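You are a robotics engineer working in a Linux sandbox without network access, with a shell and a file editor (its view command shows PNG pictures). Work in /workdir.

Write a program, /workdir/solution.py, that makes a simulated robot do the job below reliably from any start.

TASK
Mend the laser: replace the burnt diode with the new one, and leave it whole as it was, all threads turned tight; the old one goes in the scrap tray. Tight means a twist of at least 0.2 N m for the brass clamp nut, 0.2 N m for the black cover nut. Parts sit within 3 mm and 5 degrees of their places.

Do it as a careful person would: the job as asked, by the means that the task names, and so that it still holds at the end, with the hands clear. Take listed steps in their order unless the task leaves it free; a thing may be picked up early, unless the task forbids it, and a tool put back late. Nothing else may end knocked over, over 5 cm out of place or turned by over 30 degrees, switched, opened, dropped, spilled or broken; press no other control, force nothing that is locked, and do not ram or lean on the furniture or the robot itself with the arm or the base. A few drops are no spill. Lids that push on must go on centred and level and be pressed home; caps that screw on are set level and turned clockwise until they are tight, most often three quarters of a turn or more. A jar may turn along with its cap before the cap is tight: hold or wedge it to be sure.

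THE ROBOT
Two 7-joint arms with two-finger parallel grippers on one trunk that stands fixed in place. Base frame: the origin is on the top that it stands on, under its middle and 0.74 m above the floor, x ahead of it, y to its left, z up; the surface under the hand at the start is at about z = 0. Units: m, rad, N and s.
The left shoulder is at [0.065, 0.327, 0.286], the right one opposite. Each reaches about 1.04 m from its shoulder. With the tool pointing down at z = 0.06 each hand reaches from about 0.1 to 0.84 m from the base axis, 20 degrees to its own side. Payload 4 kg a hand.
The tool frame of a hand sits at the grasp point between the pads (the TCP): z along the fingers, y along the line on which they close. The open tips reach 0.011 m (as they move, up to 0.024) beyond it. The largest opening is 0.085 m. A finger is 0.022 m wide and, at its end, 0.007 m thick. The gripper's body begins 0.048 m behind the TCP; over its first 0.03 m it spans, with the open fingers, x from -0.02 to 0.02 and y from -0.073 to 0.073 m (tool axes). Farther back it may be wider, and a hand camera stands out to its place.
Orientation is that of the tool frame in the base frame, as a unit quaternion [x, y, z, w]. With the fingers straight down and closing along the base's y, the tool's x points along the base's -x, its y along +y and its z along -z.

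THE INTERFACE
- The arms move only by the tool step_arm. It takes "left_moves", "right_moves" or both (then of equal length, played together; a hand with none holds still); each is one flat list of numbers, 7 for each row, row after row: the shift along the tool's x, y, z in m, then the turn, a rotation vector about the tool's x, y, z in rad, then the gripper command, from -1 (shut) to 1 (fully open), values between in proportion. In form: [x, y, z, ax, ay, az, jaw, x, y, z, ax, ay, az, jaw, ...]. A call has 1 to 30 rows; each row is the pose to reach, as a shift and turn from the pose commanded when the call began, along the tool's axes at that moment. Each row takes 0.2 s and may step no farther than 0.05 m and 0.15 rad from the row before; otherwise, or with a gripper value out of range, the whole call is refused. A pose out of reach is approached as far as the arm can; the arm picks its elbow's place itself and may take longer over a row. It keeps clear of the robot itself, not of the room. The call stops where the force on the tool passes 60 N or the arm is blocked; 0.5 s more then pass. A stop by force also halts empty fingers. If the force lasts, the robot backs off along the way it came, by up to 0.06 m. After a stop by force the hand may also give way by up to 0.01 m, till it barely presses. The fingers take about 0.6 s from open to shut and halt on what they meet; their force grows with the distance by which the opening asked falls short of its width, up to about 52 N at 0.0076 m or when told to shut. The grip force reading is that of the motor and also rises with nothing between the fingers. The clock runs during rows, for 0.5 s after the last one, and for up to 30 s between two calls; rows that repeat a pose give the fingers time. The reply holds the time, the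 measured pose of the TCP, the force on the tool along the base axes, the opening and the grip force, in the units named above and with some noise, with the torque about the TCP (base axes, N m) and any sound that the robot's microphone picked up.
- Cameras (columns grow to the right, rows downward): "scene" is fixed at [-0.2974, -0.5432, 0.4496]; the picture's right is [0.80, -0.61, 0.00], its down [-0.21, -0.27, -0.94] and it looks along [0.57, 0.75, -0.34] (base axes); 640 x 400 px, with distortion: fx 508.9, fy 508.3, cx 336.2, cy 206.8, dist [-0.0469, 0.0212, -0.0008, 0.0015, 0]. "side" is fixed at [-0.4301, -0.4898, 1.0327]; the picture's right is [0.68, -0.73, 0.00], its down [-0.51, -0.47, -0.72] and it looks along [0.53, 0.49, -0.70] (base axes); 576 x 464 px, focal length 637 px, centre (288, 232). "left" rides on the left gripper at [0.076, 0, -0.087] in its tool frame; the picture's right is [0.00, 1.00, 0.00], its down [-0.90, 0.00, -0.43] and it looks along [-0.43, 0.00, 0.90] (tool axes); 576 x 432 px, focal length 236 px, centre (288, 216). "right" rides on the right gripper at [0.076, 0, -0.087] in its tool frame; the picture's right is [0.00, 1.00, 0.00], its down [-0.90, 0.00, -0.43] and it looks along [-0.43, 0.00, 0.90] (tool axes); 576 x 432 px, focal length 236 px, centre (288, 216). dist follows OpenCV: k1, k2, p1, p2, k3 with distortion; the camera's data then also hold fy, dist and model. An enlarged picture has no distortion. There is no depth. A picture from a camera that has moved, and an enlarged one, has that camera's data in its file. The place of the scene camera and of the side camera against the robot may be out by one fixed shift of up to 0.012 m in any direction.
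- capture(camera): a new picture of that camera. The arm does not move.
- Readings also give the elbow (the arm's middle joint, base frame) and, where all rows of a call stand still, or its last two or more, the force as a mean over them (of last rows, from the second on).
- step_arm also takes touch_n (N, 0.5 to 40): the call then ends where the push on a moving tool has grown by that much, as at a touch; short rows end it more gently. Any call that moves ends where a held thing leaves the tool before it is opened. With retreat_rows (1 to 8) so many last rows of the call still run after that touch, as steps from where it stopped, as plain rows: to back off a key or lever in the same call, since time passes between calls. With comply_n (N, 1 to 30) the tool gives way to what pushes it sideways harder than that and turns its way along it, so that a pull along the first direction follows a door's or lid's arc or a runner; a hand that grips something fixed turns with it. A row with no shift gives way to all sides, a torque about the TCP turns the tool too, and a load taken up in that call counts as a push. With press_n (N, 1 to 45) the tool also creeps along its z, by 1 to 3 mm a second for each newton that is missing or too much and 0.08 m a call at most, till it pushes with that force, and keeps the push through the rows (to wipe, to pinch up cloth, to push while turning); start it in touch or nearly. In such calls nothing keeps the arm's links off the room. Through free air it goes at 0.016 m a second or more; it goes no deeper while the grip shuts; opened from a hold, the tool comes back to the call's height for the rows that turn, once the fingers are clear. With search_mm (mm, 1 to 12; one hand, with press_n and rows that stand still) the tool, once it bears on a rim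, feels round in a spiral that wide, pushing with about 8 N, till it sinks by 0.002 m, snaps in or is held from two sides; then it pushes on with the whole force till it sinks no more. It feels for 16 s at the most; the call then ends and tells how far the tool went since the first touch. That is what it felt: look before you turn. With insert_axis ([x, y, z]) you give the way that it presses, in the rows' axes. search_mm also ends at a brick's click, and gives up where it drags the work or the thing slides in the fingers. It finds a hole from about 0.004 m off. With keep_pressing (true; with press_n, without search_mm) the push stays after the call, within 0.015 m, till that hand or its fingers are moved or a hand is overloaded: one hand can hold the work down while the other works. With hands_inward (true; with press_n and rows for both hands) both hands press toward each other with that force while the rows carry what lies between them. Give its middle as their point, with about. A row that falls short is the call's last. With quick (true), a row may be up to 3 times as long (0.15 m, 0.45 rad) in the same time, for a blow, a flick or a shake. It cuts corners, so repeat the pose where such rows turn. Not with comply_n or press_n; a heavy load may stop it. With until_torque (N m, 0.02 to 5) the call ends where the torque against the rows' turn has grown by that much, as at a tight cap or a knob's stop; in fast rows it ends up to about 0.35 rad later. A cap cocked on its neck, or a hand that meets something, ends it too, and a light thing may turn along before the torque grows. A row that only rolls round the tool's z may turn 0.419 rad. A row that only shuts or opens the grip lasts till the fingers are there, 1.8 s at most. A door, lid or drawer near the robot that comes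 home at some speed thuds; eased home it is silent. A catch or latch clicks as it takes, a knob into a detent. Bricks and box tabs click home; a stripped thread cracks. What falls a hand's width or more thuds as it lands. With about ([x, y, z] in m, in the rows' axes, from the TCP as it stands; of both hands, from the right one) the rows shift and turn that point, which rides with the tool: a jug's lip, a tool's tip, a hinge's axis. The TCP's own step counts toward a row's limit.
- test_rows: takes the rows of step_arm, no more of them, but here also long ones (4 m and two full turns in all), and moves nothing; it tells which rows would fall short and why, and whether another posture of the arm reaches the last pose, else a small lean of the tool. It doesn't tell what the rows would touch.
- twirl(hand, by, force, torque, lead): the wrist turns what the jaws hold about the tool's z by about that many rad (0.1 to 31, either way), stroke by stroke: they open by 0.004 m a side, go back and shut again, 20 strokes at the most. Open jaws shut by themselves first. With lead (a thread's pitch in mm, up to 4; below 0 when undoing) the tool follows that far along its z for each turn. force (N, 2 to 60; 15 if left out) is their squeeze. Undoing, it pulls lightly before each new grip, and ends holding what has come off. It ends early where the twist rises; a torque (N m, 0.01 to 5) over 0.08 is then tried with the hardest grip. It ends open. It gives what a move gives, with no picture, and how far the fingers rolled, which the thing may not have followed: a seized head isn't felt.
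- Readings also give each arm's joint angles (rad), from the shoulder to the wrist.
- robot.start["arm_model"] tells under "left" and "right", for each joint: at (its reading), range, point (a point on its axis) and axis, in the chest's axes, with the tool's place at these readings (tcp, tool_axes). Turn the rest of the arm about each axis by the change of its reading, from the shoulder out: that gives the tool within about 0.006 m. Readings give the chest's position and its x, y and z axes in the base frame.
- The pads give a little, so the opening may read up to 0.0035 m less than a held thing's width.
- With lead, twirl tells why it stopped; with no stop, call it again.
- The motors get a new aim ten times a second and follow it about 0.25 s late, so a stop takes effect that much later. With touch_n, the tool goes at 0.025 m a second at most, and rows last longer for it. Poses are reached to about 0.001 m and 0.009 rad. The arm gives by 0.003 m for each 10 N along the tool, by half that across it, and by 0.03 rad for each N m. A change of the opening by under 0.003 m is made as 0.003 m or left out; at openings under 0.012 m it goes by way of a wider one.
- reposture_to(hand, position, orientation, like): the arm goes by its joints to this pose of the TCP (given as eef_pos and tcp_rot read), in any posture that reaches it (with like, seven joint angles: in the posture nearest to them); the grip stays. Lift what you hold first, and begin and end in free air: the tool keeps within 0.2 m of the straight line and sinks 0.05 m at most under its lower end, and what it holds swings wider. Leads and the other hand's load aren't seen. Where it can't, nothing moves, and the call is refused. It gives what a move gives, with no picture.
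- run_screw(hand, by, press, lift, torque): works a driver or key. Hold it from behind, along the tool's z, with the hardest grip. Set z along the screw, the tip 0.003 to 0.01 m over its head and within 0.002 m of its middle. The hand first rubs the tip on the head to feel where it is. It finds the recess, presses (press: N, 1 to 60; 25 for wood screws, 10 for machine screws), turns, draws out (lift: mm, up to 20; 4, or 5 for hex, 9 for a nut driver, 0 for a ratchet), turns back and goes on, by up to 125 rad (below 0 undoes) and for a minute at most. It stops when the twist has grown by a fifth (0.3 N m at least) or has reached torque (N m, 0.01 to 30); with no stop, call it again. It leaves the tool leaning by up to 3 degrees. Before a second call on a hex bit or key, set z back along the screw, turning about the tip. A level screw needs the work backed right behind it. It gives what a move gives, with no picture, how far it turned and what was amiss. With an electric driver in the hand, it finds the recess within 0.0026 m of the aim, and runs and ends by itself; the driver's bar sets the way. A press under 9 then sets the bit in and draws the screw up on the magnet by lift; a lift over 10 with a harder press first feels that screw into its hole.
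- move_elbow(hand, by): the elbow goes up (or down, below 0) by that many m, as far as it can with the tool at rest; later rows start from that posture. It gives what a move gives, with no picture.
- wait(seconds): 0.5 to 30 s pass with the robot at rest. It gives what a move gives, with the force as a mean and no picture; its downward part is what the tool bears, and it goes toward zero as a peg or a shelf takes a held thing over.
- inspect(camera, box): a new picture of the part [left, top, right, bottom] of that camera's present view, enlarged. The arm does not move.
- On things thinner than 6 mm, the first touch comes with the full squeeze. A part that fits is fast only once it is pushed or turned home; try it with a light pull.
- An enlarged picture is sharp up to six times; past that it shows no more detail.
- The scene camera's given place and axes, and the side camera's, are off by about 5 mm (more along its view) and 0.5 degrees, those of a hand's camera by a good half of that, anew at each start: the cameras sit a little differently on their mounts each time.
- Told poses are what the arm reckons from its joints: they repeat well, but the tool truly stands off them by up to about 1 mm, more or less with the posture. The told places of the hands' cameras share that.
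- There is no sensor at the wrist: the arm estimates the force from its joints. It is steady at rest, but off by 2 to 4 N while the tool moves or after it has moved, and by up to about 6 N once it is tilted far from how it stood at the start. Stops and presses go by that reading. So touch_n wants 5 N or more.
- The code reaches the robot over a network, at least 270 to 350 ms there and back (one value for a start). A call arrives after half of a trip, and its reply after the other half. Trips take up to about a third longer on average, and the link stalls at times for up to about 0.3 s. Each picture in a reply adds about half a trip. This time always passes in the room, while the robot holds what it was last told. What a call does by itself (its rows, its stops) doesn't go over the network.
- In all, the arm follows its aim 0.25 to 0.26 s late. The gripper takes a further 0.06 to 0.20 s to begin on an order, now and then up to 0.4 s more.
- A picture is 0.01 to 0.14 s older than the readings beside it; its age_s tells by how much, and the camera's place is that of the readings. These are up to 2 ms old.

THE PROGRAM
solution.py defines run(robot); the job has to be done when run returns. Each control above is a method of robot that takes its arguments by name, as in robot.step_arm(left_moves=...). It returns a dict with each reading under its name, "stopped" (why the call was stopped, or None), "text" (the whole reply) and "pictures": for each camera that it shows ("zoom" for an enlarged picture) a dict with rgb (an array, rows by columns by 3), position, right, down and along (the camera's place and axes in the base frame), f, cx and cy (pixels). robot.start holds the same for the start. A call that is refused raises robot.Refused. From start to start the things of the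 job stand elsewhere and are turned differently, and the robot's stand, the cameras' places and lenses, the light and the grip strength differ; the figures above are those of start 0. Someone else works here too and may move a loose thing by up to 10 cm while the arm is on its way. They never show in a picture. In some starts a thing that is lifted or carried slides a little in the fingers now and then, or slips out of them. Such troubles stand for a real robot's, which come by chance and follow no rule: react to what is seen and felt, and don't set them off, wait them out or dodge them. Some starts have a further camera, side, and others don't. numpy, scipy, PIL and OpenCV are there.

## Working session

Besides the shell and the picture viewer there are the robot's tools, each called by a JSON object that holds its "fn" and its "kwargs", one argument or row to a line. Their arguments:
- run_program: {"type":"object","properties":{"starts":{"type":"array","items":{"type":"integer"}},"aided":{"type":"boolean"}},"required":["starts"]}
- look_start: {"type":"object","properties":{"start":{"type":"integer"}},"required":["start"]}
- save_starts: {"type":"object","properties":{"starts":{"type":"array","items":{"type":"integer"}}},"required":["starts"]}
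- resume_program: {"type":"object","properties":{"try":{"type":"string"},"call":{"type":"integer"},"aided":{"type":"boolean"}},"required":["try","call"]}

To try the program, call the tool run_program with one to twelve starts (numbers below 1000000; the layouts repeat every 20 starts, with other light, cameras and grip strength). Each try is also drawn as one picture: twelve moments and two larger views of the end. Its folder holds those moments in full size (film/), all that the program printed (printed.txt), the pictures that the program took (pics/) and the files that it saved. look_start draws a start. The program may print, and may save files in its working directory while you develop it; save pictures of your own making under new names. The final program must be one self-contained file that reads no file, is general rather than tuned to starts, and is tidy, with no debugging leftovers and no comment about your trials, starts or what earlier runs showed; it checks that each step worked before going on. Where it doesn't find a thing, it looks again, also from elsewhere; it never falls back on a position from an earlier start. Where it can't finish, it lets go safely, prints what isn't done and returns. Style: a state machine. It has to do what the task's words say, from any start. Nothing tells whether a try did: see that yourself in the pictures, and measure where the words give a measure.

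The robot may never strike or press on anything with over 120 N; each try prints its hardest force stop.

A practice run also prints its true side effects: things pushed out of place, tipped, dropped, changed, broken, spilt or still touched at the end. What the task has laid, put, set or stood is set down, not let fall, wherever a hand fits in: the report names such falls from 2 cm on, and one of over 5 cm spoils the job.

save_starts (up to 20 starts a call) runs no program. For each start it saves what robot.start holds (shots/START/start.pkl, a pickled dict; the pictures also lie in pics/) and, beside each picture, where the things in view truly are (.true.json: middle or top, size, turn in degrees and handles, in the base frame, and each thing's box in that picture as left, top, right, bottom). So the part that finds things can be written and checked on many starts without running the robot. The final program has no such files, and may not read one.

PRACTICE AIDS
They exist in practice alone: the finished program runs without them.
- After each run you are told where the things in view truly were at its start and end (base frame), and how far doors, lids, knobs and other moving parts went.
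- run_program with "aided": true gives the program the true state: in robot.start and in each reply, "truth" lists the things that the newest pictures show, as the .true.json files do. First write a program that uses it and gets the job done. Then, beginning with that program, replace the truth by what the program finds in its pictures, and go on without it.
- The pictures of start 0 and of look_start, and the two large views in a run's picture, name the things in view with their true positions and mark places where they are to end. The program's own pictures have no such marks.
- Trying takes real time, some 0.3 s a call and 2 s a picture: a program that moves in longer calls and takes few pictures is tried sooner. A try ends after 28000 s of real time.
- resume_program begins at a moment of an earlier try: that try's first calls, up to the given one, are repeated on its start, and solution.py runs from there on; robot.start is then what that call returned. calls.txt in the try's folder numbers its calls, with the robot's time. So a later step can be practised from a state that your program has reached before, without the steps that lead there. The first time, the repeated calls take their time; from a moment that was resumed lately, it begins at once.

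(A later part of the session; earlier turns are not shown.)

View /workdir/v/side0.jpg

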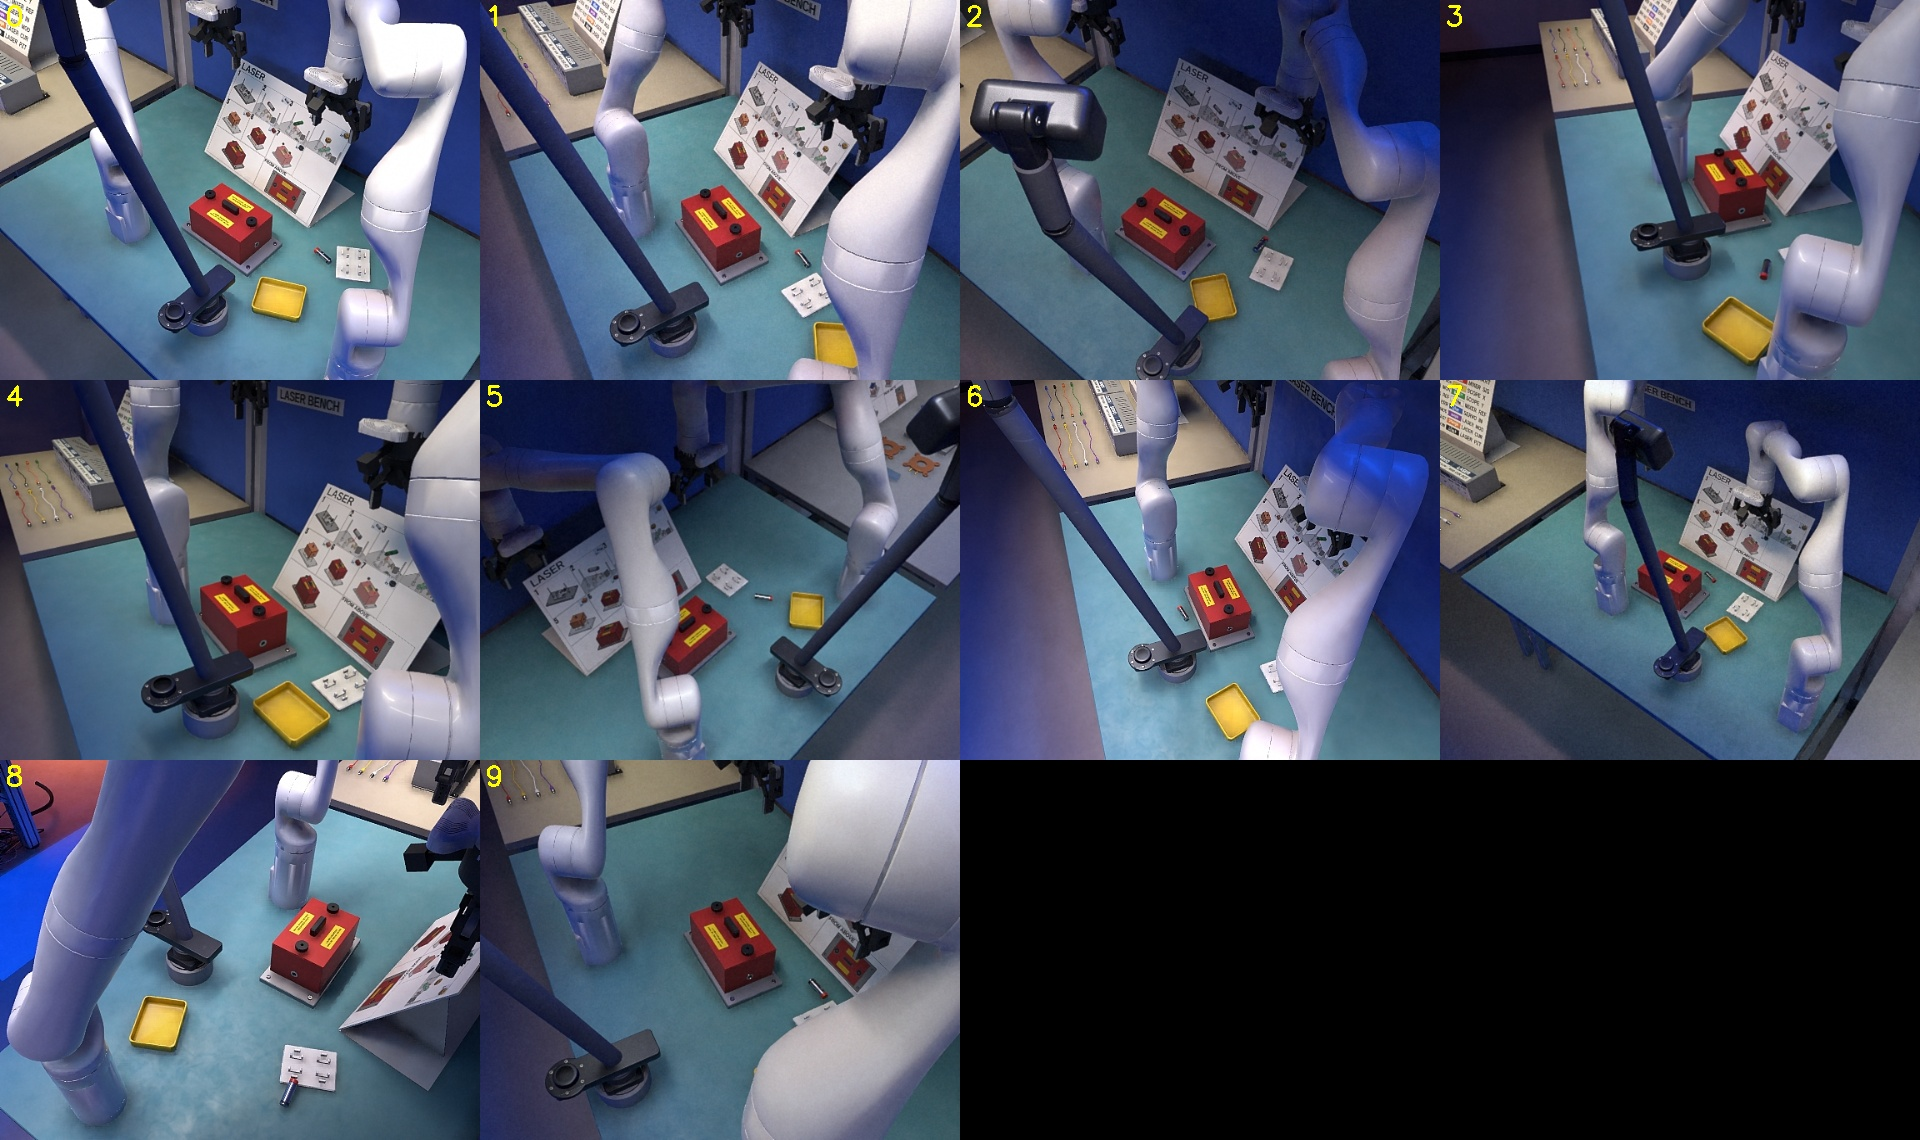

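View /workdir/v/side1.jpg

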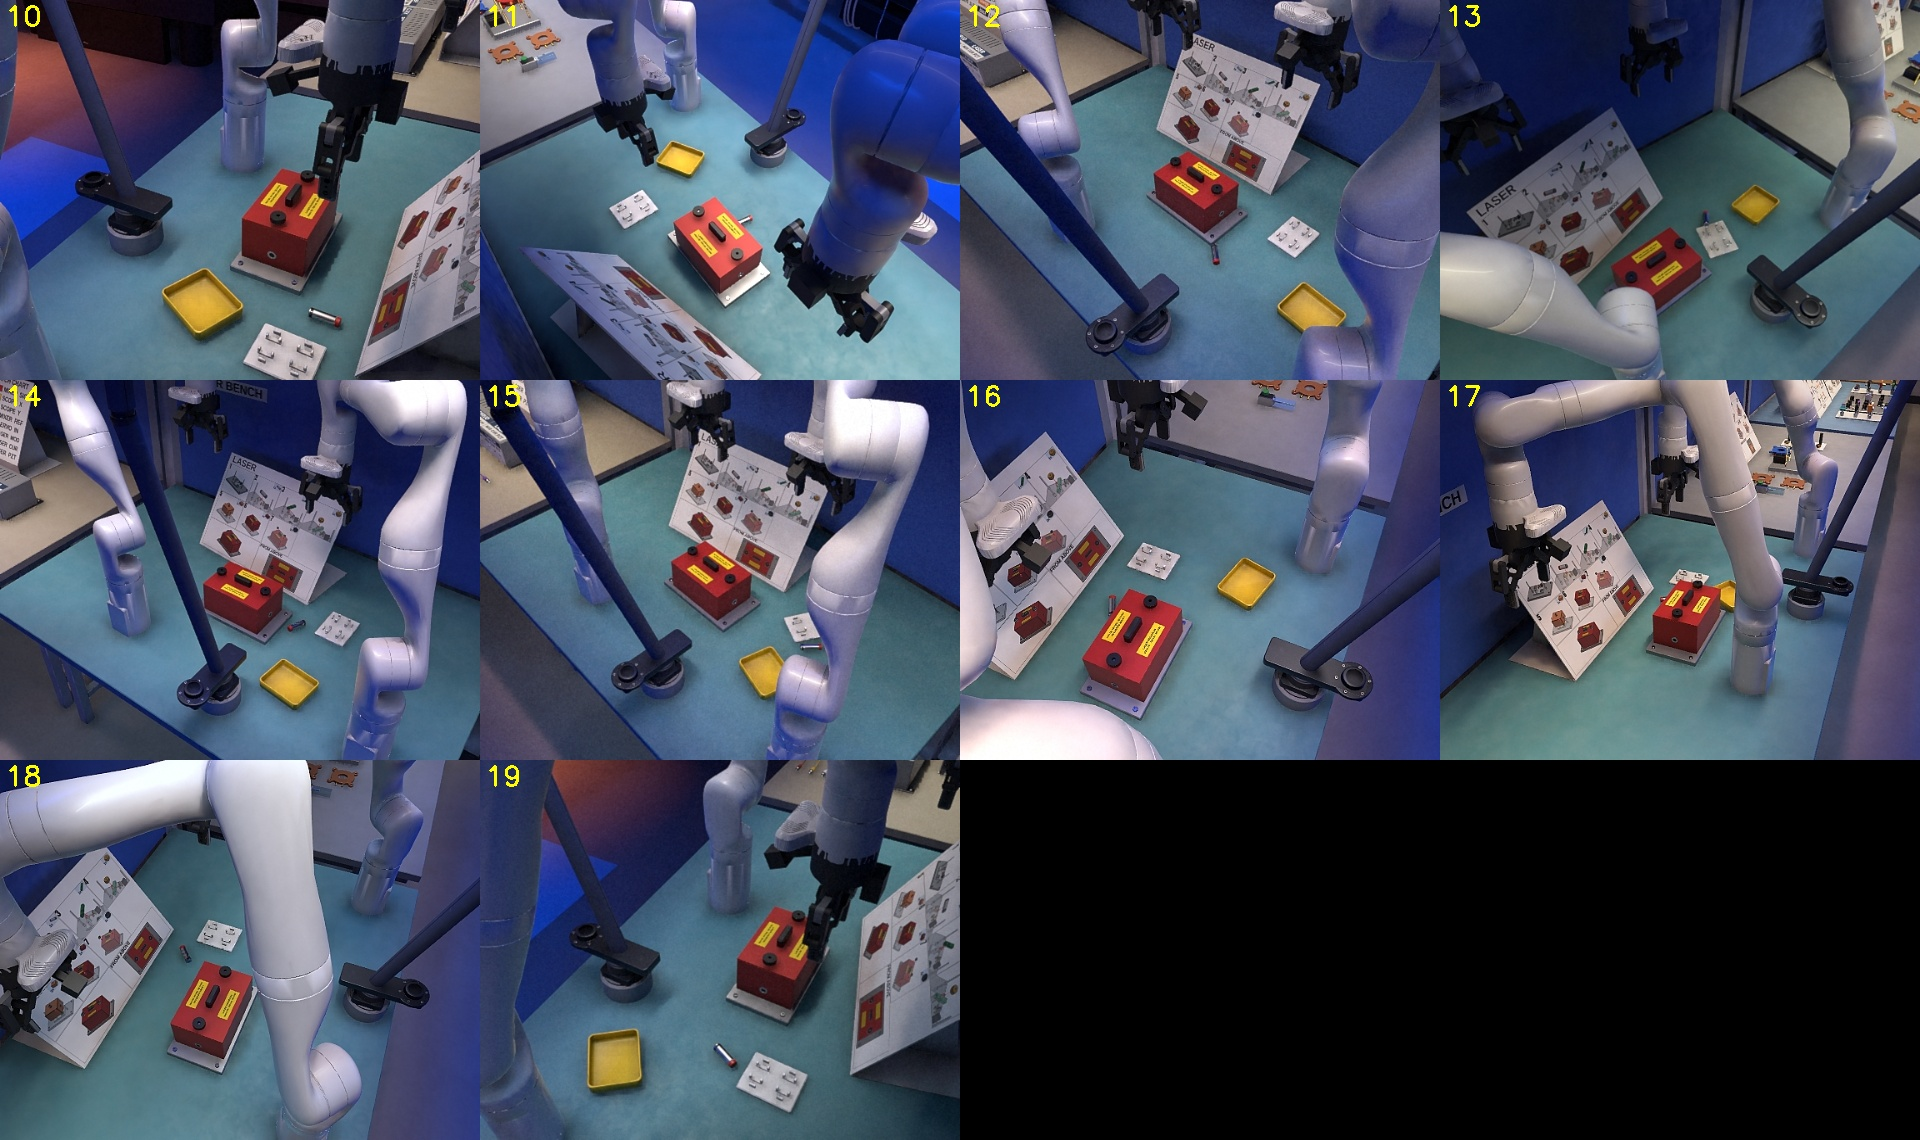

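```bash
cd /workdir; cat > solution.py <<'EOF'
import numpy as np, os, sys
from scipy.spatial.transform import Rotation as Rot
def run(robot):
    print(os.getcwd(), os.listdir('.'), os.path.exists('/workdir/shots'))
    print([m for m in dir(robot) if not m.startswith('_')])
    for box in ([330,95,430,195],[410,110,520,210],[330,170,430,270],[400,190,500,290]):
        r=robot.inspect(camera='scene',box=box)
    print(r['text'])
    r=robot.inspect(camera='left',box=[180,200,340,330])
    r=robot.inspect(camera='left',box=[60,190,220,320])
    r=robot.inspect(camera='left',box=[0,190,120,300])
    r=robot.inspect(camera='left',box=[180,120,340,240])
    r=robot.inspect(camera='left',box=[60,110,220,230])
    r=robot.inspect(camera='right',box=[170,85,290,175])
    r=robot.inspect(camera='right',box=[290,200,450,330])
    print({k:(v if k!='rgb' else v.shape) for k,v in r['pictures']['zoom'].items()})
EOF
```

```text
(no output)
```

{"fn": "run_program", "kwargs": {
  "starts": [0],
  "aided": true
}}

```text
start 0: the program ran to its end; ended at 6 s after 11 calls; force stops 0; side effects: none; picture: runs/002_start0/film.png
truly, at the start (base frame, m): diode middle [0.314, -0.091, 0.008], turned -100.0 degrees; red laser cover middle [0.21, 0.12, 0.07], turned -90.0 degrees; black cover nut middle [0.21, 0.188, 0.11], turned -90.0 degrees; black cover nut middle [0.21, 0.052, 0.11], turned -90.0 degrees; scrap tray top [0.14, -0.095, 0.004], turned 117.0 degrees; laser leaflet middle [0.481, 0.195, 0.133], turned -95.0 degrees; diode keeper middle [0.346, -0.158, 0.01], turned -57.0 degrees; scrap tray middle [0.14, -0.095, 0.013], turned -63.0 degrees
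truly, at the end (base frame, m): diode middle [0.314, -0.091, 0.008], turned -100.0 degrees; red laser cover middle [0.21, 0.12, 0.07], turned -90.0 degrees; black cover nut middle [0.21, 0.188, 0.11], turned -90.0 degrees; black cover nut middle [0.21, 0.052, 0.11], turned -90.0 degrees; scrap tray top [0.14, -0.095, 0.004], turned 117.0 degrees; laser leaflet middle [0.481, 0.195, 0.133], turned -95.0 degrees; diode keeper middle [0.346, -0.158, 0.01], turned -57.0 degrees; scrap tray middle [0.14, -0.095, 0.013], turned -63.0 degrees
/workdir/runs/002_start0 ['.link', 'solution.py', 'printed.txt', 'pics'] True
['Refused', 'start']
3.94 times; it has an f, cx and cy of its own
{'position': array([ 0.2984, -0.0333,  0.4271]), 'right': array([ 1.e-03,  1.e+00, -7.e-04]), 'down': array([ 9.034e-01, -5.000e-04,  4.288e-01]), 'along': array([ 0.4288, -0.0011, -0.9034]), 'f': 785.3, 'cx': 15.5, 'cy': 53.2, 'age_s': 0.118, 'rgb': (432, 576, 3)}
```

```bash
cd /workdir; ls runs/002_start0 runs/002_start0/pics; cat runs/002_start0/calls.txt; cat > mont.py <<'EOF'
import sys,cv2,numpy as np
def mont(files,out,cols=3,w=640,h=480,labels=None):
    ims=[]
    for i,f in enumerate(files):
        im=cv2.imread(f) if isinstance(f,str) else f
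        s=min(w/im.shape[1],h/im.shape[0]); im=cv2.resize(im,None,fx=s,fy=s,interpolation=cv2.INTER_AREA if s<1 else cv2.INTER_CUBIC)
        c=np.zeros((h,w,3),np.uint8); c[:im.shape[0],:im.shape[1]]=im[:h,:w]
        lab=labels[i] if labels else (f.split('/')[-1] if isinstance(f,str) else str(i))
        cv2.putText(c,lab,(4,16),0,0.5,(0,255,255),1); ims.append(c)
    while len(ims)%cols: ims.append(np.zeros((h,w,3),np.uint8))
    cv2.imwrite(out,np.vstack([np.hstack(ims[i:i+cols]) for i in range(0,len(ims),cols)]),[cv2.IMWRITE_JPEG_QUALITY,92])
if __name__=='__main__':
    a=sys.argv
    mont(a[5:],a[1],int(a[2]),int(a[3]),int(a[4]))
EOF
python3 mont.py v/a.jpg 3 640 480 $(ls runs/002_start0/pics/*zoom*.png)
```

```text
runs/002_start0:
calls.txt
film
film.png
pics
printed.txt
solution.py

runs/002_start0/pics:
000_left.json
000_left.png
000_right.json
000_right.png
000_scene.json
000_scene.png
000_side.json
000_side.png
001_zoom.json
001_zoom.png
002_zoom.json
002_zoom.png
003_zoom.json
003_zoom.png
004_zoom.json
004_zoom.png
005_zoom.json
005_zoom.png
006_zoom.json
006_zoom.png
007_zoom.json
007_zoom.png
008_zoom.json
008_zoom.png
009_zoom.json
009_zoom.png
010_zoom.json
010_zoom.png
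012_zoom.json
012_zoom.png
1 0.3 s inspect
2 0.8 s inspect
3 1.3 s inspect
4 1.9 s inspect
5 2.4 s inspect
6 2.9 s inspect
7 3.5 s inspect
8 4.0 s inspect
9 4.6 s inspect
10 5.1 s inspect
11 5.6 s inspect
```

View /workdir/v/a.jpg

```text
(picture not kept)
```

```bash
cd /workdir; cat > dev.py <<'EOF'
import numpy as np, json, pickle, cv2
from scipy.spatial.transform import Rotation as Rot
np.set_printoptions(precision=4,suppress=True,linewidth=150)
def down(yaw):
    """yaw 0: tool x = -base x (camera on the -x side)"""
    return Rot.from_euler('z',yaw,degrees=True)*Rot.from_quat([0,1,0,0])
class Arm:
    def __init__(s,robot,side):
        s.r=robot; s.side=side; s.upd(robot.start); s.jaw=1.0
        if s.w<0.08: s.jaw=-1
    def upd(s,o):
        s.o=o
        if s.side+'_eef_pos' in o:
            s.p=np.array(o[s.side+'_eef_pos']); s.R=Rot.from_quat(o[s.side+'_tcp_rot']); s.w=o[s.side+'_grip_width']
            s.f=np.array(o[s.side+'_ft_force']); s.q=np.array(o[s.side+'_joint angles']); s.t=np.array(o[s.side+'_wrist_torque'])
        return o
    def show(s,tag=''):
        o=s.o
        e=(s.R*down(0).inv()).as_euler('zyx',degrees=True)
        print(tag,'t',o.get('time_s'),'p',s.p,'ypr',e.round(2),'w',s.w,'gf',o.get(s.side+'_grasp_force'),'F',s.f,'T',s.t,'q',s.q,'stop',o.get('stopped'),list(o.get('pictures',{})))
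    def move(s,p=None,R=None,jaw=None,step=0.04,astep=0.14,hold=0,**kw):
        p=s.p if p is None else np.array(p,float); R=s.R if R is None else R
        if jaw is not None: s.jaw=jaw
        d=s.R.inv().apply(p-s.p); a=(s.R.inv()*R).as_rotvec()
        n=int(max(1,np.ceil(np.linalg.norm(d)/step),np.ceil(np.linalg.norm(a)/astep)))
        if n+hold>30:
            s.move(s.p+(p-s.p)/2,s.R*Rot.from_rotvec(a/2),step=step,astep=astep,**kw)
            if s.o['stopped']: return s.o
            return s.move(p,R,step=step,astep=astep,hold=hold,**kw)
        rows=[]
        for i in list(range(1,n+1))+[n]*hold: rows+=list(d*i/n)+list(a*i/n)+[s.jaw]
        return s.upd(s.r.step_arm(**{s.side+'_moves':[float(x) for x in rows]},**kw))
    def grip(s,w,**kw):
        s.jaw=float(np.clip(w/0.085*2-1,-1,1))
        return s.upd(s.r.step_arm(**{s.side+'_moves':[0,0,0,0,0,0,s.jaw]},**kw))
    def zoom(s,P,half=48,cam=None):
        cam=cam or s.side
        if cam==s.side:
            c=s.R.inv().apply(np.array(P)-s.p)-np.array([0.076,0,-0.087])
            z=c@[-0.43,0,0.903]; u=288+236.3*c[1]/z; v=216+236.3*(c@[-0.903,0,-0.43])/z
            W,H=576,432
        else:
            k=s.r.start['pictures'].get(cam) or s.r.capture(camera=cam)['pictures'][cam]; c=np.array(P)-k['position']; z=c@k['along']; u=k['cx']+k['f']*(c@k['right'])/z; v=k['cy']+k['f']*(c@k['down'])/z
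            H,W=k['rgb'].shape[:2]
        hh=half*H/W
        u=np.clip(u,half,W-half); v=np.clip(v,hh,H-hh)
        return s.r.inspect(camera=cam,box=[int(u-half),int(v-hh),int(u+half),int(v+hh)])
def truth(o,names=None):
    for t in o.get('truth',[]):
        if names is None or any(n in t['name'] for n in names): print('    ',t)
EOF
cat > solution.py <<'EOF'
import sys; sys.path.insert(0,'/workdir')
from dev import *
def run(robot):
    a=Arm(robot,'right')
    truth(robot.start)
    o=a.move([0.21,0.052,0.3],down(0)); a.show(); print(o['text']); truth(o)
    o=robot.capture(camera='right'); print(o['text'], list(o))
    o=a.move([0.21,0.052,0.16],down(0)); a.show()
    a.zoom([0.21,0.052,0.118]); 
    o=a.move([0.21,0.052,0.16],down(0)); a.show()
    o=a.move([0.21,0.052,0.112],down(0),jaw=0.0); a.show()
    a.zoom([0.21,0.052,0.118]); 
    o=a.grip(0); a.show()
    a.zoom([0.21,0.052,0.118]); 
    o=a.upd(robot.twirl(hand='right',by=-12,force=30,lead=-1.0)); a.show(); print(o['text'])
    truth(a.zoom([0.21,0.052,0.118]))
EOF
```

```text
(no output)
```

{"fn": "run_program", "kwargs": {
  "starts": [0],
  "aided": true
}}

```text
start 0: the program ran to its end; ended at 82 s after 11 calls; force stops 1, the hardest at 60 N; side effects: none; picture: runs/003_start0/film.png
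truly, at the start (base frame, m): diode middle [0.314, -0.091, 0.008], turned -100.0 degrees; red laser cover middle [0.21, 0.12, 0.07], turned -90.0 degrees; black cover nut middle [0.21, 0.188, 0.11], turned -90.0 degrees; black cover nut middle [0.21, 0.052, 0.11], turned -90.0 degrees; scrap tray top [0.14, -0.095, 0.004], turned 117.0 degrees; laser leaflet middle [0.481, 0.195, 0.133], turned -95.0 degrees; diode keeper middle [0.346, -0.158, 0.01], turned -57.0 degrees; scrap tray middle [0.14, -0.095, 0.013], turned -63.0 degrees
truly, at the end (base frame, m): diode middle [0.314, -0.091, 0.008], turned -100.0 degrees; red laser cover middle [0.21, 0.12, 0.07], turned -90.0 degrees; black cover nut middle [0.21, 0.188, 0.11], turned -90.0 degrees; black cover nut middle [0.21, 0.052, 0.112], turned -123.0 degrees; scrap tray top [0.14, -0.095, 0.004], turned 117.0 degrees; scrap tray middle [0.14, -0.095, 0.013], turned -63.0 degrees; diode keeper middle [0.346, -0.158, 0.01], turned -57.0 degrees; laser leaflet middle [0.481, 0.195, 0.133], turned -95.0 degrees
05 0.052  0.1288] ypr [0.11 0.11 0.11] w 0.0336 gf 0.1 F [0.1 1.  0.3] T [-0.01 -0.15 -0.03] q [ 1.028  0.482 -0.225  1.888  0.143  0.787  1.813] stop stopped in row 1 (right hand): the force on the tool passed its limit at 60 N (the readings are from after the stop); the commanded pose is now the measured one []
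 t 81.0 p [0.2094 0.0522 0.1329] ypr [-32.63  -0.46   0.34] w 0.0389 gf 0.1 F [ 1.   0.5 -1.5] T [-0.04  0.11 -0.04] q [ 0.726  0.559 -0.681  1.88   0.466  0.857  0.929] stop None []
time_s: 81.0
left_eef_pos: [0.4216, 0.3436, 0.3432]
left_tcp_rot: [-0.001, 1.0, 0.0, 0.001]
left_ft_force: [-0.7, -0.4, 0.2]
left_mean force: [-0.63, -0.46, 0.12]
left_wrist_torque: [0.1, -0.04, 0.04]
left_grip_width: 0.0853
left_grasp_force: 0.0
left_joint angles: [2.061, -0.684, 1.319, 1.637, 0.663, 1.676, 2.41]
left_elbow: [0.192, 0.555, 0.616]
right_eef_pos: [0.2094, 0.0522, 0.1329]
right_tcp_rot: [0.281, 0.96, 0.004, 0.003]
right_ft_force: [1.0, 0.5, -1.5]
right_mean force: [1.08, 0.57, -1.49]
right_wrist_torque: [-0.04, 0.11, -0.04]
right_grip_width: 0.0389
right_grasp_force: 0.1
right_joint angles: [0.726, 0.559, -0.681, 1.88, 0.466, 0.857, 0.929]
right_elbow: [0.2288, -0.1888, 0.645]
chest position: [-0.0002, -0.0002, 0.2857]
chest axes: [[1.0, 0.0, 0.0], [0.0, 1.0, 0.0], [0.0, 0.0, 1.0]]
stops so far: 1, the hardest at 60 N
fingers rolled: -12.008
strokes: 6
     {'name': 'diode', 'centre': [0.314, -0.091, 0.008], 'size': [0.05, 0.016, 0.016], 'yaw': -100.0, 'tilt': 75, 'foot_top_z': [-0.002, 0.018]}
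     {'name': 'red laser cover', 'centre': [0.21, 0.12, 0.07], 'size': [0.17, 0.116, 0.111], 'yaw': -90.0, 'tilt': 0, 'foot_top_z': [0.014, 0.125]}
     {'name': 'black cover nut', 'centre': [0.21, 0.188, 0.11], 'size': [0.026, 0.026, 0.015], 'yaw': -90.0, 'tilt': 0, 'foot_top_z': [0.103, 0.118]}
     {'name': 'black cover nut', 'centre': [0.21, 0.052, 0.112], 'size': [0.026, 0.026, 0.015], 'yaw': -123.0, 'tilt': 0, 'foot_top_z': [0.105, 0.12]}
     {'name': 'scrap tray', 'top': [0.14, -0.095, 0.004], 'size': [0.098, 0.078], 'yaw': 117.0}
     {'name': 'scrap tray', 'centre': [0.14, -0.095, 0.013], 'size': [0.11, 0.09, 0.025], 'yaw': -63.0, 'tilt': 0, 'foot_top_z': [0.0, 0.025]}
     {'name': 'diode keeper', 'centre': [0.346, -0.158, 0.01], 'size': [0.08, 0.1, 0.02], 'yaw': -57.0, 'tilt': 0, 'foot_top_z': [0.0, 0.02]}
     {'name': 'laser leaflet', 'centre': [0.481, 0.195, 0.133], 'size': [0.42, 0.193, 0.265], 'yaw': -95.0, 'tilt': 0, 'foot_top_z': [0.0, 0.265]}
```

```bash
cd /workdir; grep -v "^ *{\|^left\|^chest" runs/003_start0/printed.txt | head -60; cat runs/003_start0/calls.txt; ls runs/003_start0/pics;  python3 mont.py v/a.jpg 3 576 432 $(ls runs/003_start0/pics/*.png | grep -v 000_)
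```

```text
 t 1.7 p [0.2098 0.0518 0.2999] ypr [-0.11 -0.11 -0.23] w 0.0853 gf 0.0 F [1.6 0.7 0.3] T [-0.02  0.02 -0.02] q [ 1.005  0.272 -0.253  1.573  0.073  1.307  1.873] stop None []
time_s: 1.7
right_eef_pos: [0.2098, 0.0518, 0.2999]
right_tcp_rot: [0.001, 1.0, -0.002, 0.001]
right_ft_force: [1.6, 0.7, 0.3]
right_wrist_torque: [-0.02, 0.02, -0.02]
right_grip_width: 0.0853
right_grasp_force: 0.0
right_joint angles: [1.005, 0.272, -0.253, 1.573, 0.073, 1.307, 1.873]
right_elbow: [0.1251, -0.2392, 0.6921]
right joints allow a turn about the tool's z of: [5.236, -1.222]
taken ['stopped', 'text', 'taken', 'truth', 'pictures']
 t 3.9 p [0.2103 0.0524 0.1593] ypr [ 0.    0.11 -0.23] w 0.0853 gf 0.1 F [ 1.1  1.3 -0.1] T [-0.16  0.   -0.02] q [ 1.033  0.431 -0.22   1.843  0.119  0.883  1.833] stop None []
 t 5.5 p [0.2101 0.052  0.1608] ypr [-0.12  0.11  0.46] w 0.0853 gf 0.0 F [ 0.6  1.1 -1.3] T [-0.16  0.1   0.11] q [ 1.026  0.421 -0.223  1.854  0.113  0.871  1.838] stop None []
 t 7.3 p [0.21   0.0607 0.1387] ypr [ 0.47 -0.44  3.32] w 0.0447 gf 11.1 F [-4.7 -3.7 51.9] T [ 0.94  0.39 -0.03] q [ 1.019  0.449 -0.234  1.906  0.133  0.745  1.826] stop None []
 t 9.1 p [0.2105 0.052  0.1288] ypr [0.11 0.11 0.11] w 0.0336 gf 0.1 F [0.1 1.  0.3] T [-0.01 -0.15 -0.03] q [ 1.028  0.482 -0.225  1.888  0.143  0.787  1.813] stop stopped in row 1 (right hand): the force on the tool passed its limit at 60 N (the readings are from after the stop); the commanded pose is now the measured one []
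 t 81.0 p [0.2094 0.0522 0.1329] ypr [-32.63  -0.46   0.34] w 0.0389 gf 0.1 F [ 1.   0.5 -1.5] T [-0.04  0.11 -0.04] q [ 0.726  0.559 -0.681  1.88   0.466  0.857  0.929] stop None []
time_s: 81.0
right_eef_pos: [0.2094, 0.0522, 0.1329]
right_tcp_rot: [0.281, 0.96, 0.004, 0.003]
right_ft_force: [1.0, 0.5, -1.5]
right_mean force: [1.08, 0.57, -1.49]
right_wrist_torque: [-0.04, 0.11, -0.04]
right_grip_width: 0.0389
right_grasp_force: 0.1
right_joint angles: [0.726, 0.559, -0.681, 1.88, 0.466, 0.857, 0.929]
right_elbow: [0.2288, -0.1888, 0.645]
stops so far: 1, the hardest at 60 N
fingers rolled: -12.008
strokes: 6
1 1.7 s step_arm
2 2.1 s capture
3 3.9 s step_arm
4 4.3 s inspect
5 5.5 s step_arm
6 7.3 s step_arm
7 7.6 s inspect
8 9.1 s step_arm
9 9.5 s inspect
10 81.0 s twirl
11 81.3 s inspect
000_left.json
000_left.png
000_right.json
000_right.png
000_scene.json
000_scene.png
000_side.json
000_side.png
002_right.json
002_right.png
004_zoom.json
004_zoom.png
008_zoom.json
008_zoom.png
010_zoom.json
010_zoom.png
013_zoom.json
013_zoom.png
```

View /workdir/v/a.jpg

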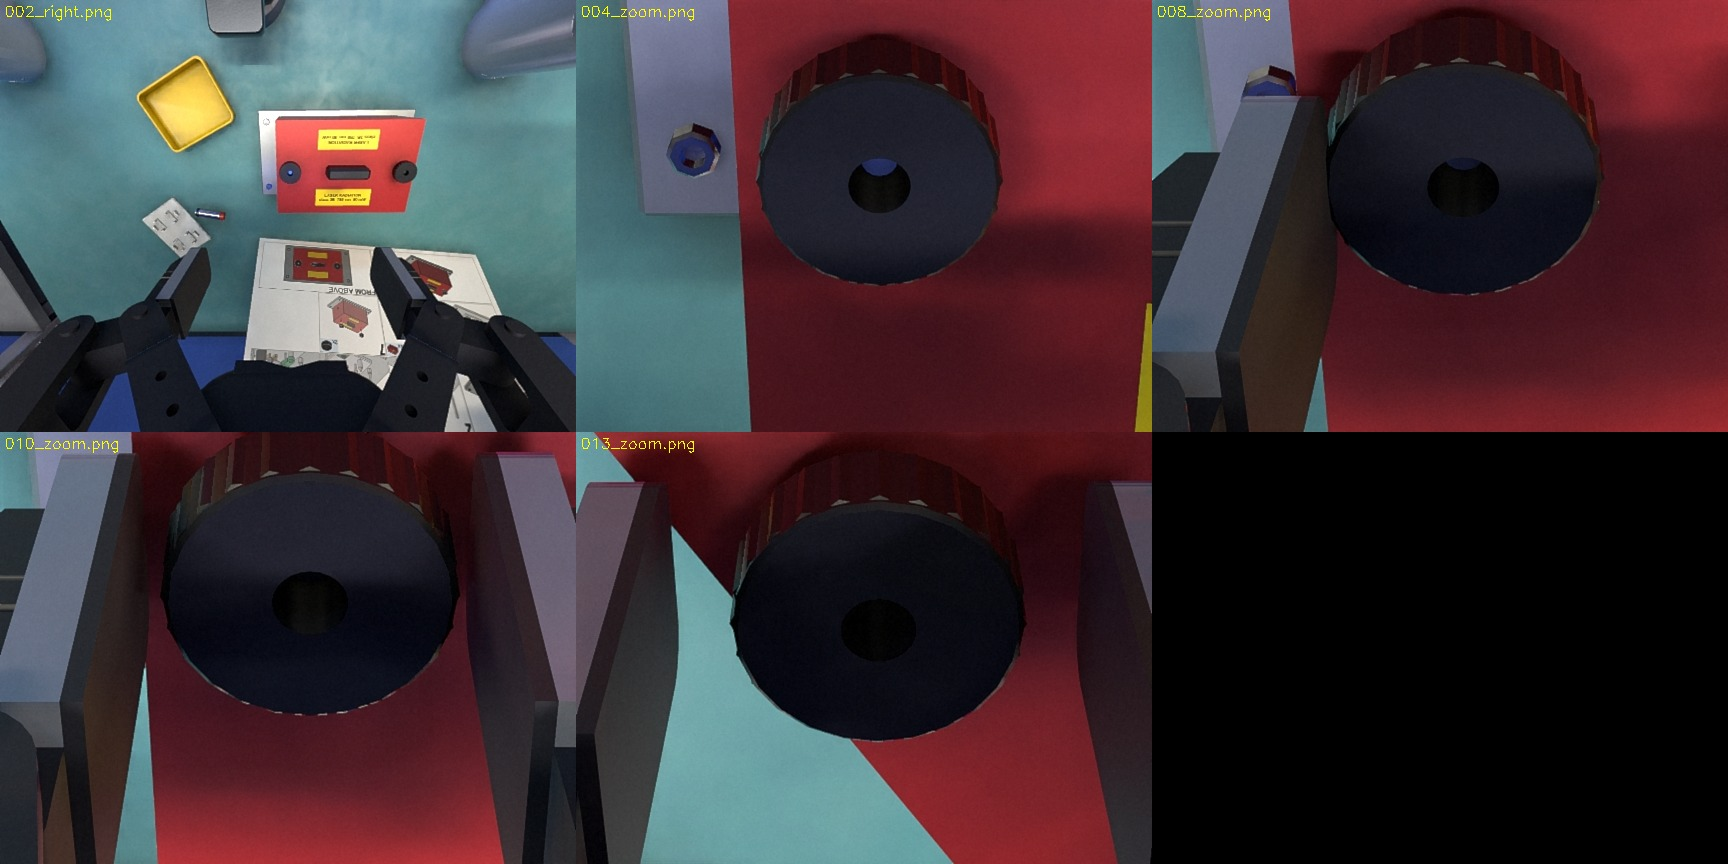

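```bash
cd /workdir; cat > solution.py <<'EOF'
import sys,time; sys.path.insert(0,'/workdir')
from dev import *
def run(robot):
    a=Arm(robot,'right')
    t0=time.time()
    o=a.move([0.21,0.052,0.2],down(0),jaw=-0.1); a.show()
    o=a.move([0.21,0.052,0.16],down(0)); a.show()
    o=a.move([0.21,0.052,0.129],down(0),step=0.01); a.show()
    a.zoom([0.21,0.052,0.118]); 
    o=a.grip(0); a.show()
    a.zoom([0.21,0.052,0.118]); 
    for i in range(4):
        o=a.upd(robot.twirl(hand='right',by=-25,force=30,lead=-1.0)); a.show(time.time()-t0); print(o['text'].split('chest axes')[1])
        truth(a.zoom(a.p+[0,0,-0.015]),['nut'])
        if a.w<0.028: break
    a.move(a.p+[0,0,0.03],step=0.01); a.show()
    truth(a.zoom(a.p+[0,0,-0.015]),['nut'])
    a.zoom([0.21,0.052,0.118],30,'scene')
    a.zoom([0.21,0.052,0.118],48)
EOF
```

```text
(no output)
```

{"fn": "run_program", "kwargs": {
  "starts": [0],
  "aided": true
}}

```text
start 0: the program ran to its end; ended at 223 s after 16 calls; force stops 0; side effects: dl knob1 is still touched; picture: runs/004_start0/film.png
truly, at the start (base frame, m): diode middle [0.314, -0.091, 0.008], turned -100.0 degrees; red laser cover middle [0.21, 0.12, 0.07], turned -90.0 degrees; black cover nut middle [0.21, 0.188, 0.11], turned -90.0 degrees; black cover nut middle [0.21, 0.052, 0.11], turned -90.0 degrees; scrap tray top [0.14, -0.095, 0.004], turned 117.0 degrees; laser leaflet middle [0.481, 0.195, 0.133], turned -95.0 degrees; diode keeper middle [0.346, -0.158, 0.01], turned -57.0 degrees; scrap tray middle [0.14, -0.095, 0.013], turned -63.0 degrees
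truly, at the end (base frame, m): diode middle [0.314, -0.091, 0.008], turned -100.0 degrees; copper heat shield middle [0.21, 0.12, 0.056], turned -90.0 degrees; red laser cover middle [0.21, 0.12, 0.07], turned -90.0 degrees; black cover nut middle [0.21, 0.188, 0.11], turned -90.0 degrees; black cover nut middle [0.21, 0.052, 0.152], turned 17.0 degrees; scrap tray top [0.14, -0.095, 0.004], turned 117.0 degrees; scrap tray middle [0.14, -0.095, 0.013], turned -63.0 degrees; diode keeper middle [0.346, -0.158, 0.01], turned -57.0 degrees; laser leaflet middle [0.481, 0.195, 0.133], turned -95.0 degrees
9 0.1293] ypr [-0.23 -0.    0.23] w 0.0261 gf 52.1 F [0.3 2.4 2. ] T [-0.01 -0.04  0.02] q [ 1.056  0.475 -0.192  1.892  0.124  0.782  1.824] stop None []
42.12433195114136 t 81.5 p [0.2098 0.0519 0.1325] ypr [109.63  -0.41  -0.01] w 0.0389 gf 0.2 F [ 1.7 -0.9 -0.1] T [0.24 0.16 0.04] q [ 0.447  0.878 -1.293  1.868  0.941  1.176  2.972] stop None []
: [[1.0, 0.0, 0.0], [0.0, 1.0, 0.0], [0.0, 0.0, 1.0]]
fingers rolled: -14.486
strokes: 6
     {'name': 'black cover nut', 'centre': [0.21, 0.188, 0.11], 'size': [0.026, 0.026, 0.015], 'yaw': -90.0, 'tilt': 0, 'foot_top_z': [0.103, 0.118]}
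     {'name': 'black cover nut', 'centre': [0.21, 0.052, 0.113], 'size': [0.026, 0.026, 0.015], 'yaw': 19.0, 'tilt': 0, 'foot_top_z': [0.105, 0.12]}
70.36016249656677 t 151.5 p [0.2097 0.0527 0.1351] ypr [109.54  -0.1    0.35] w 0.0389 gf 0.0 F [ 1.3  1.1 -0.1] T [-0.04 -0.02 -0.03] q [ 0.44   0.874 -1.297  1.864  0.932  1.173  2.981] stop None []
: [[1.0, 0.0, 0.0], [0.0, 1.0, 0.0], [0.0, 0.0, 1.0]]
fingers rolled: -12.566
strokes: 5
     {'name': 'black cover nut', 'centre': [0.21, 0.188, 0.11], 'size': [0.026, 0.026, 0.015], 'yaw': -90.0, 'tilt': 0, 'foot_top_z': [0.103, 0.118]}
     {'name': 'black cover nut', 'centre': [0.21, 0.052, 0.115], 'size': [0.026, 0.026, 0.015], 'yaw': 18.0, 'tilt': 0, 'foot_top_z': [0.107, 0.122]}
99.53215909004211 t 219.0 p [0.21   0.0525 0.1423] ypr [109.28   0.17   0.55] w 0.0261 gf 51.8 F [ 0.6  0.7 -1.6] T [ 0.04 -0.02 -0.02] q [ 0.428  0.869 -1.316  1.855  0.92   1.187  2.986] stop it has come off its thread and is still held []
: [[1.0, 0.0, 0.0], [0.0, 1.0, 0.0], [0.0, 0.0, 1.0]]
fingers rolled: -12.566
strokes: 5
stopped: it has come off its thread and is still held
     {'name': 'black cover nut', 'centre': [0.21, 0.188, 0.11], 'size': [0.026, 0.026, 0.015], 'yaw': -90.0, 'tilt': 0, 'foot_top_z': [0.103, 0.118]}
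     {'name': 'black cover nut', 'centre': [0.21, 0.053, 0.121], 'size': [0.026, 0.026, 0.015], 'yaw': 17.0, 'tilt': 1, 'foot_top_z': [0.114, 0.129]}
 t 220.9 p [0.2103 0.0525 0.1732] ypr [109.28   0.17   0.55] w 0.0261 gf 51.9 F [ 2.5  1.6 -1.1] T [-0.24  0.35 -0.1 ] q [ 0.396  0.871 -1.417  1.812  0.902  1.292  2.991] stop None []
     {'name': 'black cover nut', 'centre': [0.21, 0.188, 0.11], 'size': [0.026, 0.026, 0.015], 'yaw': -90.0, 'tilt': 0, 'foot_top_z': [0.103, 0.118]}
     {'name': 'black cover nut', 'centre': [0.21, 0.052, 0.152], 'size': [0.026, 0.026, 0.015], 'yaw': 17.0, 'tilt': 1, 'foot_top_z': [0.144, 0.159]}
```

```bash
cd /workdir; cat > last.sh <<'EOF'
#!/bin/bash
# last.sh [cols] [w] [h] [from] [to]
d=$(ls -d runs/* | tail -1); echo $d
python3 mont.py v/a.jpg ${1:-3} ${2:-576} ${3:-432} $(ls $d/pics/*.png | grep -v 000_ | sed -n "${4:-1},${5:-999}p")
EOF
chmod +x last.sh; ./last.sh
```

```text
runs/004_start0
```

View /workdir/v/a.jpg

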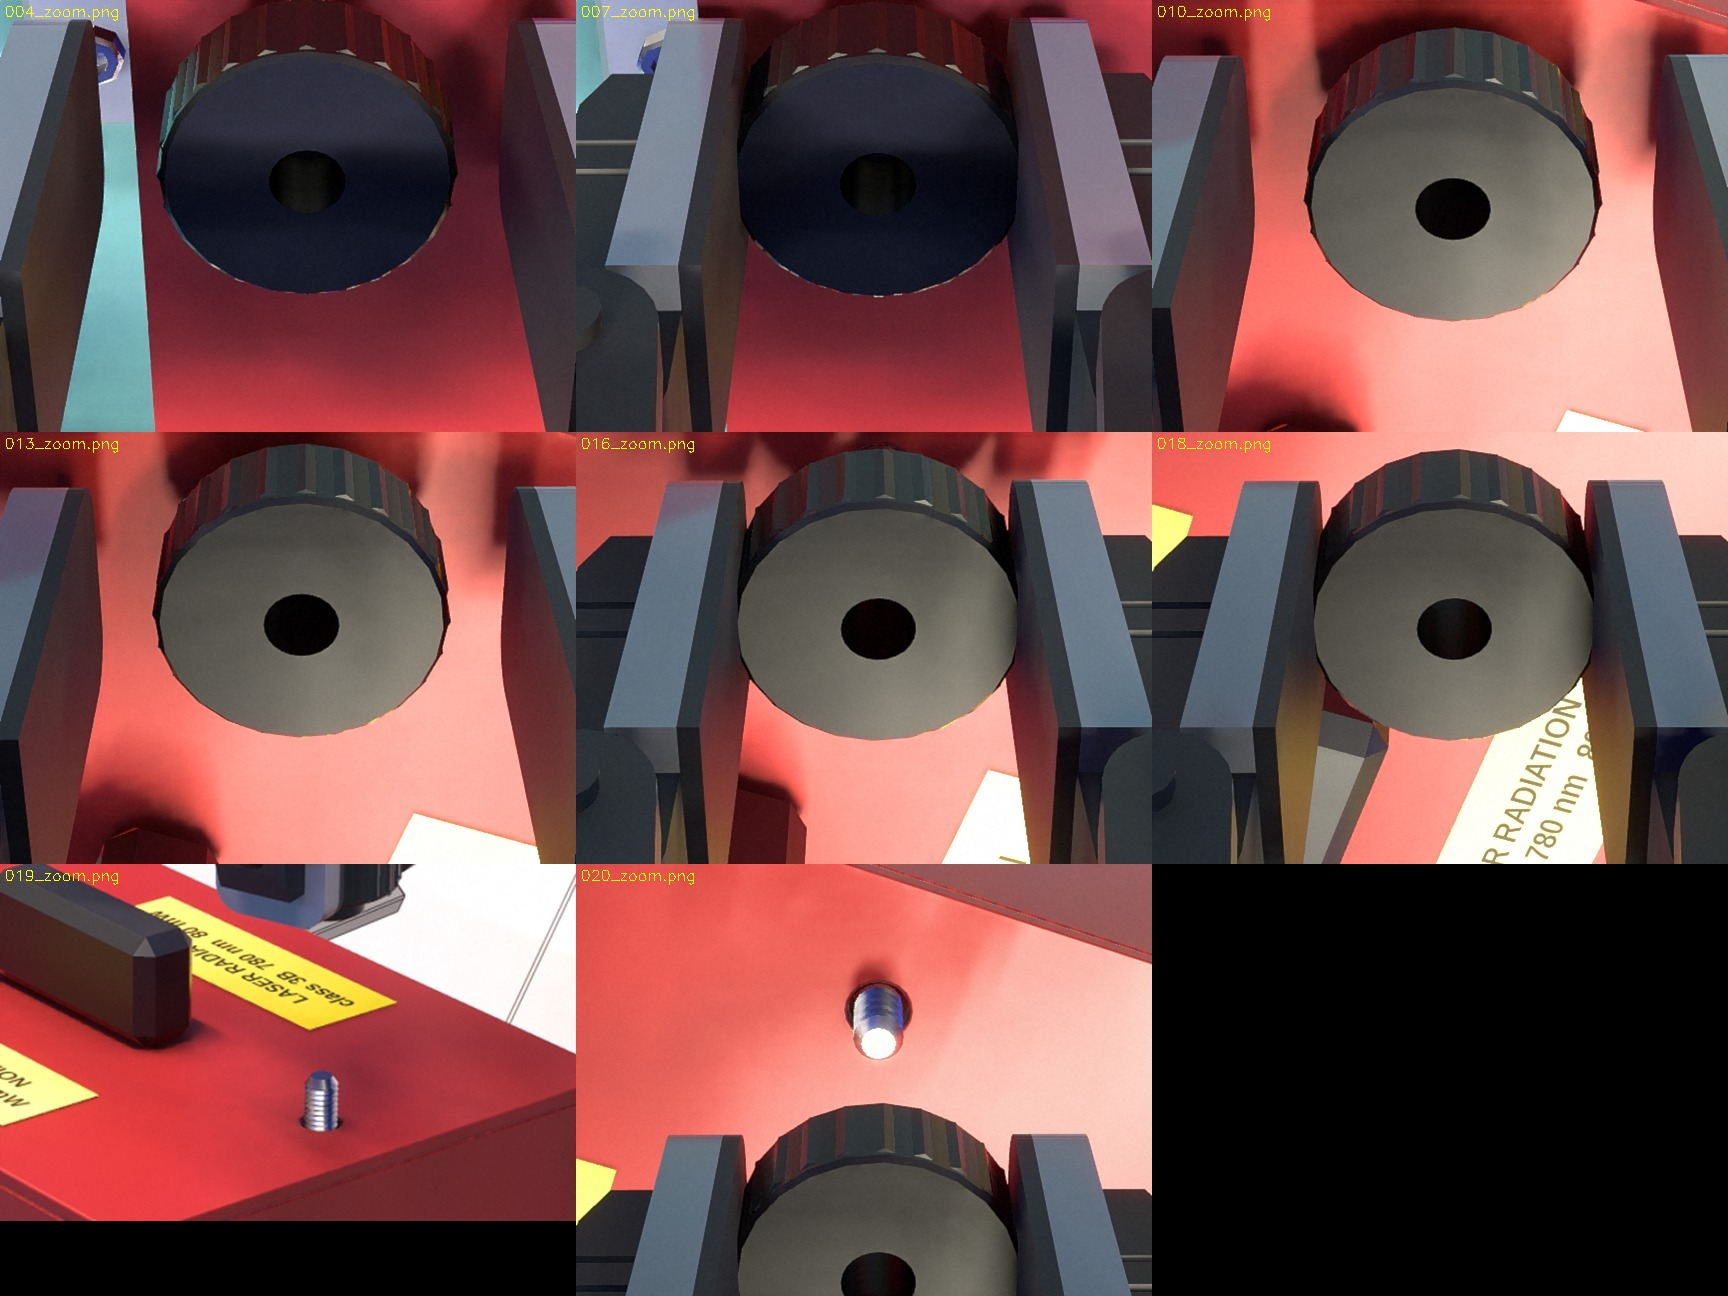

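```bash
cd /workdir; cat >> dev.py <<'EOF'
def yaw_of(a):
    return (a.R*down(0).inv()).as_euler('zyx',degrees=True)[0]
def roll(a,ang,dz=0,hold=0,rate=0.41,**kw):
    n=int(np.ceil(abs(ang)/rate)); rows=[]
    for i in list(range(1,n+1))+[n]*hold: rows+=[0,0,dz*i/n,0,0,ang*i/n,a.jaw]
    return a.upd(a.r.step_arm(**{a.side+'_moves':rows},**kw))
def setdown(a,xy,z,R,w):
    a.move([xy[0],xy[1],a.p[2]],R); a.move([xy[0],xy[1],z+0.012],R); 
    a.move([xy[0],xy[1],z-0.004],R,touch_n=5,step=0.004); a.show('down')
    a.grip(w); a.show('open')
EOF
cat > solution.py <<'EOF'
import sys,time; sys.path.insert(0,'/workdir')
from dev import *
def run(robot):
    a=Arm(robot,'right'); a.upd(robot.wait(seconds=0.5)) 
EOF
cat runs/004_start0/calls.txt
python3 - <<'EOF'
import re
s=open('/workdir/dev.py').read()
s=s.replace("""s.r=robot; s.side=side; s.upd(robot.start); s.jaw=1.0
        if s.w<0.08: s.jaw=-1""","""s.r=robot; s.side=side; s.upd(robot.start if side+'_eef_pos' in robot.start else robot.wait(seconds=0.5)); s.jaw=1.0
        if s.w<0.08: s.jaw=-1 if s.o[side+'_grasp_force']>10 else s.w/0.085*2-1""")
s=s.replace("k=s.r.start['pictures'].get(cam) or","k=s.r.start.get('pictures',{}).get(cam) or")
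open('/workdir/dev.py','w').write(s)
EOF
cat > solution.py <<'EOF'
import sys,time; sys.path.insert(0,'/workdir')
from dev import *
def run(robot):
    a=Arm(robot,'right')
    a.move([0.21,0.052,0.19],down(0)); a.show()
    setdown(a,[0.25,-0.22],0.026,down(0),0.04)
    a.move([0.25,-0.22,0.35],down(0)); a.show()
    truth(robot.capture(camera='right'),['nut'])
    a.move([0.21,0.188,0.2],down(-90)); a.show()
    a.move([0.21,0.188,0.2],down(-200)); a.show()
    a.move([0.21,0.188,0.16],down(-200)); a.show()
    a.move([0.21,0.188,0.1275],down(-200),step=0.01); a.show()
    tot=0
    for i in range(9):
        a.grip(0); a.show('grip')
        ang=-(2.9-a.q[6]); ang=max(ang,-5.7)
        roll(a,ang,ang/2/np.pi*0.001); tot+=ang; a.show(f'roll {tot:.1f}')
        z=a.p[2]
        roll(a,0.001,-0.003); a.show('pull')
        if a.p[2]-z>0.002: break
        roll(a,0.001,0.003)
        a.grip(0.035); a.show('open')
        roll(a,min(5.7,a.q[6]+2.8)); a.show('back')
    a.move(a.p+[0,0,0.03],step=0.01); a.show()
    truth(a.zoom(a.p+[0,0,-0.015]),['nut'])
EOF
```

```text
1 1.9 s step_arm
2 3.0 s step_arm
3 4.7 s step_arm
4 5.0 s inspect
5 6.7 s step_arm
6 7.0 s inspect
7 81.5 s twirl
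8 81.9 s inspect
9 151.5 s twirl
10 151.8 s inspect
11 219.0 s twirl
12 219.3 s inspect
13 220.9 s step_arm
14 221.3 s inspect
15 221.8 s inspect
16 222.4 s inspect
```

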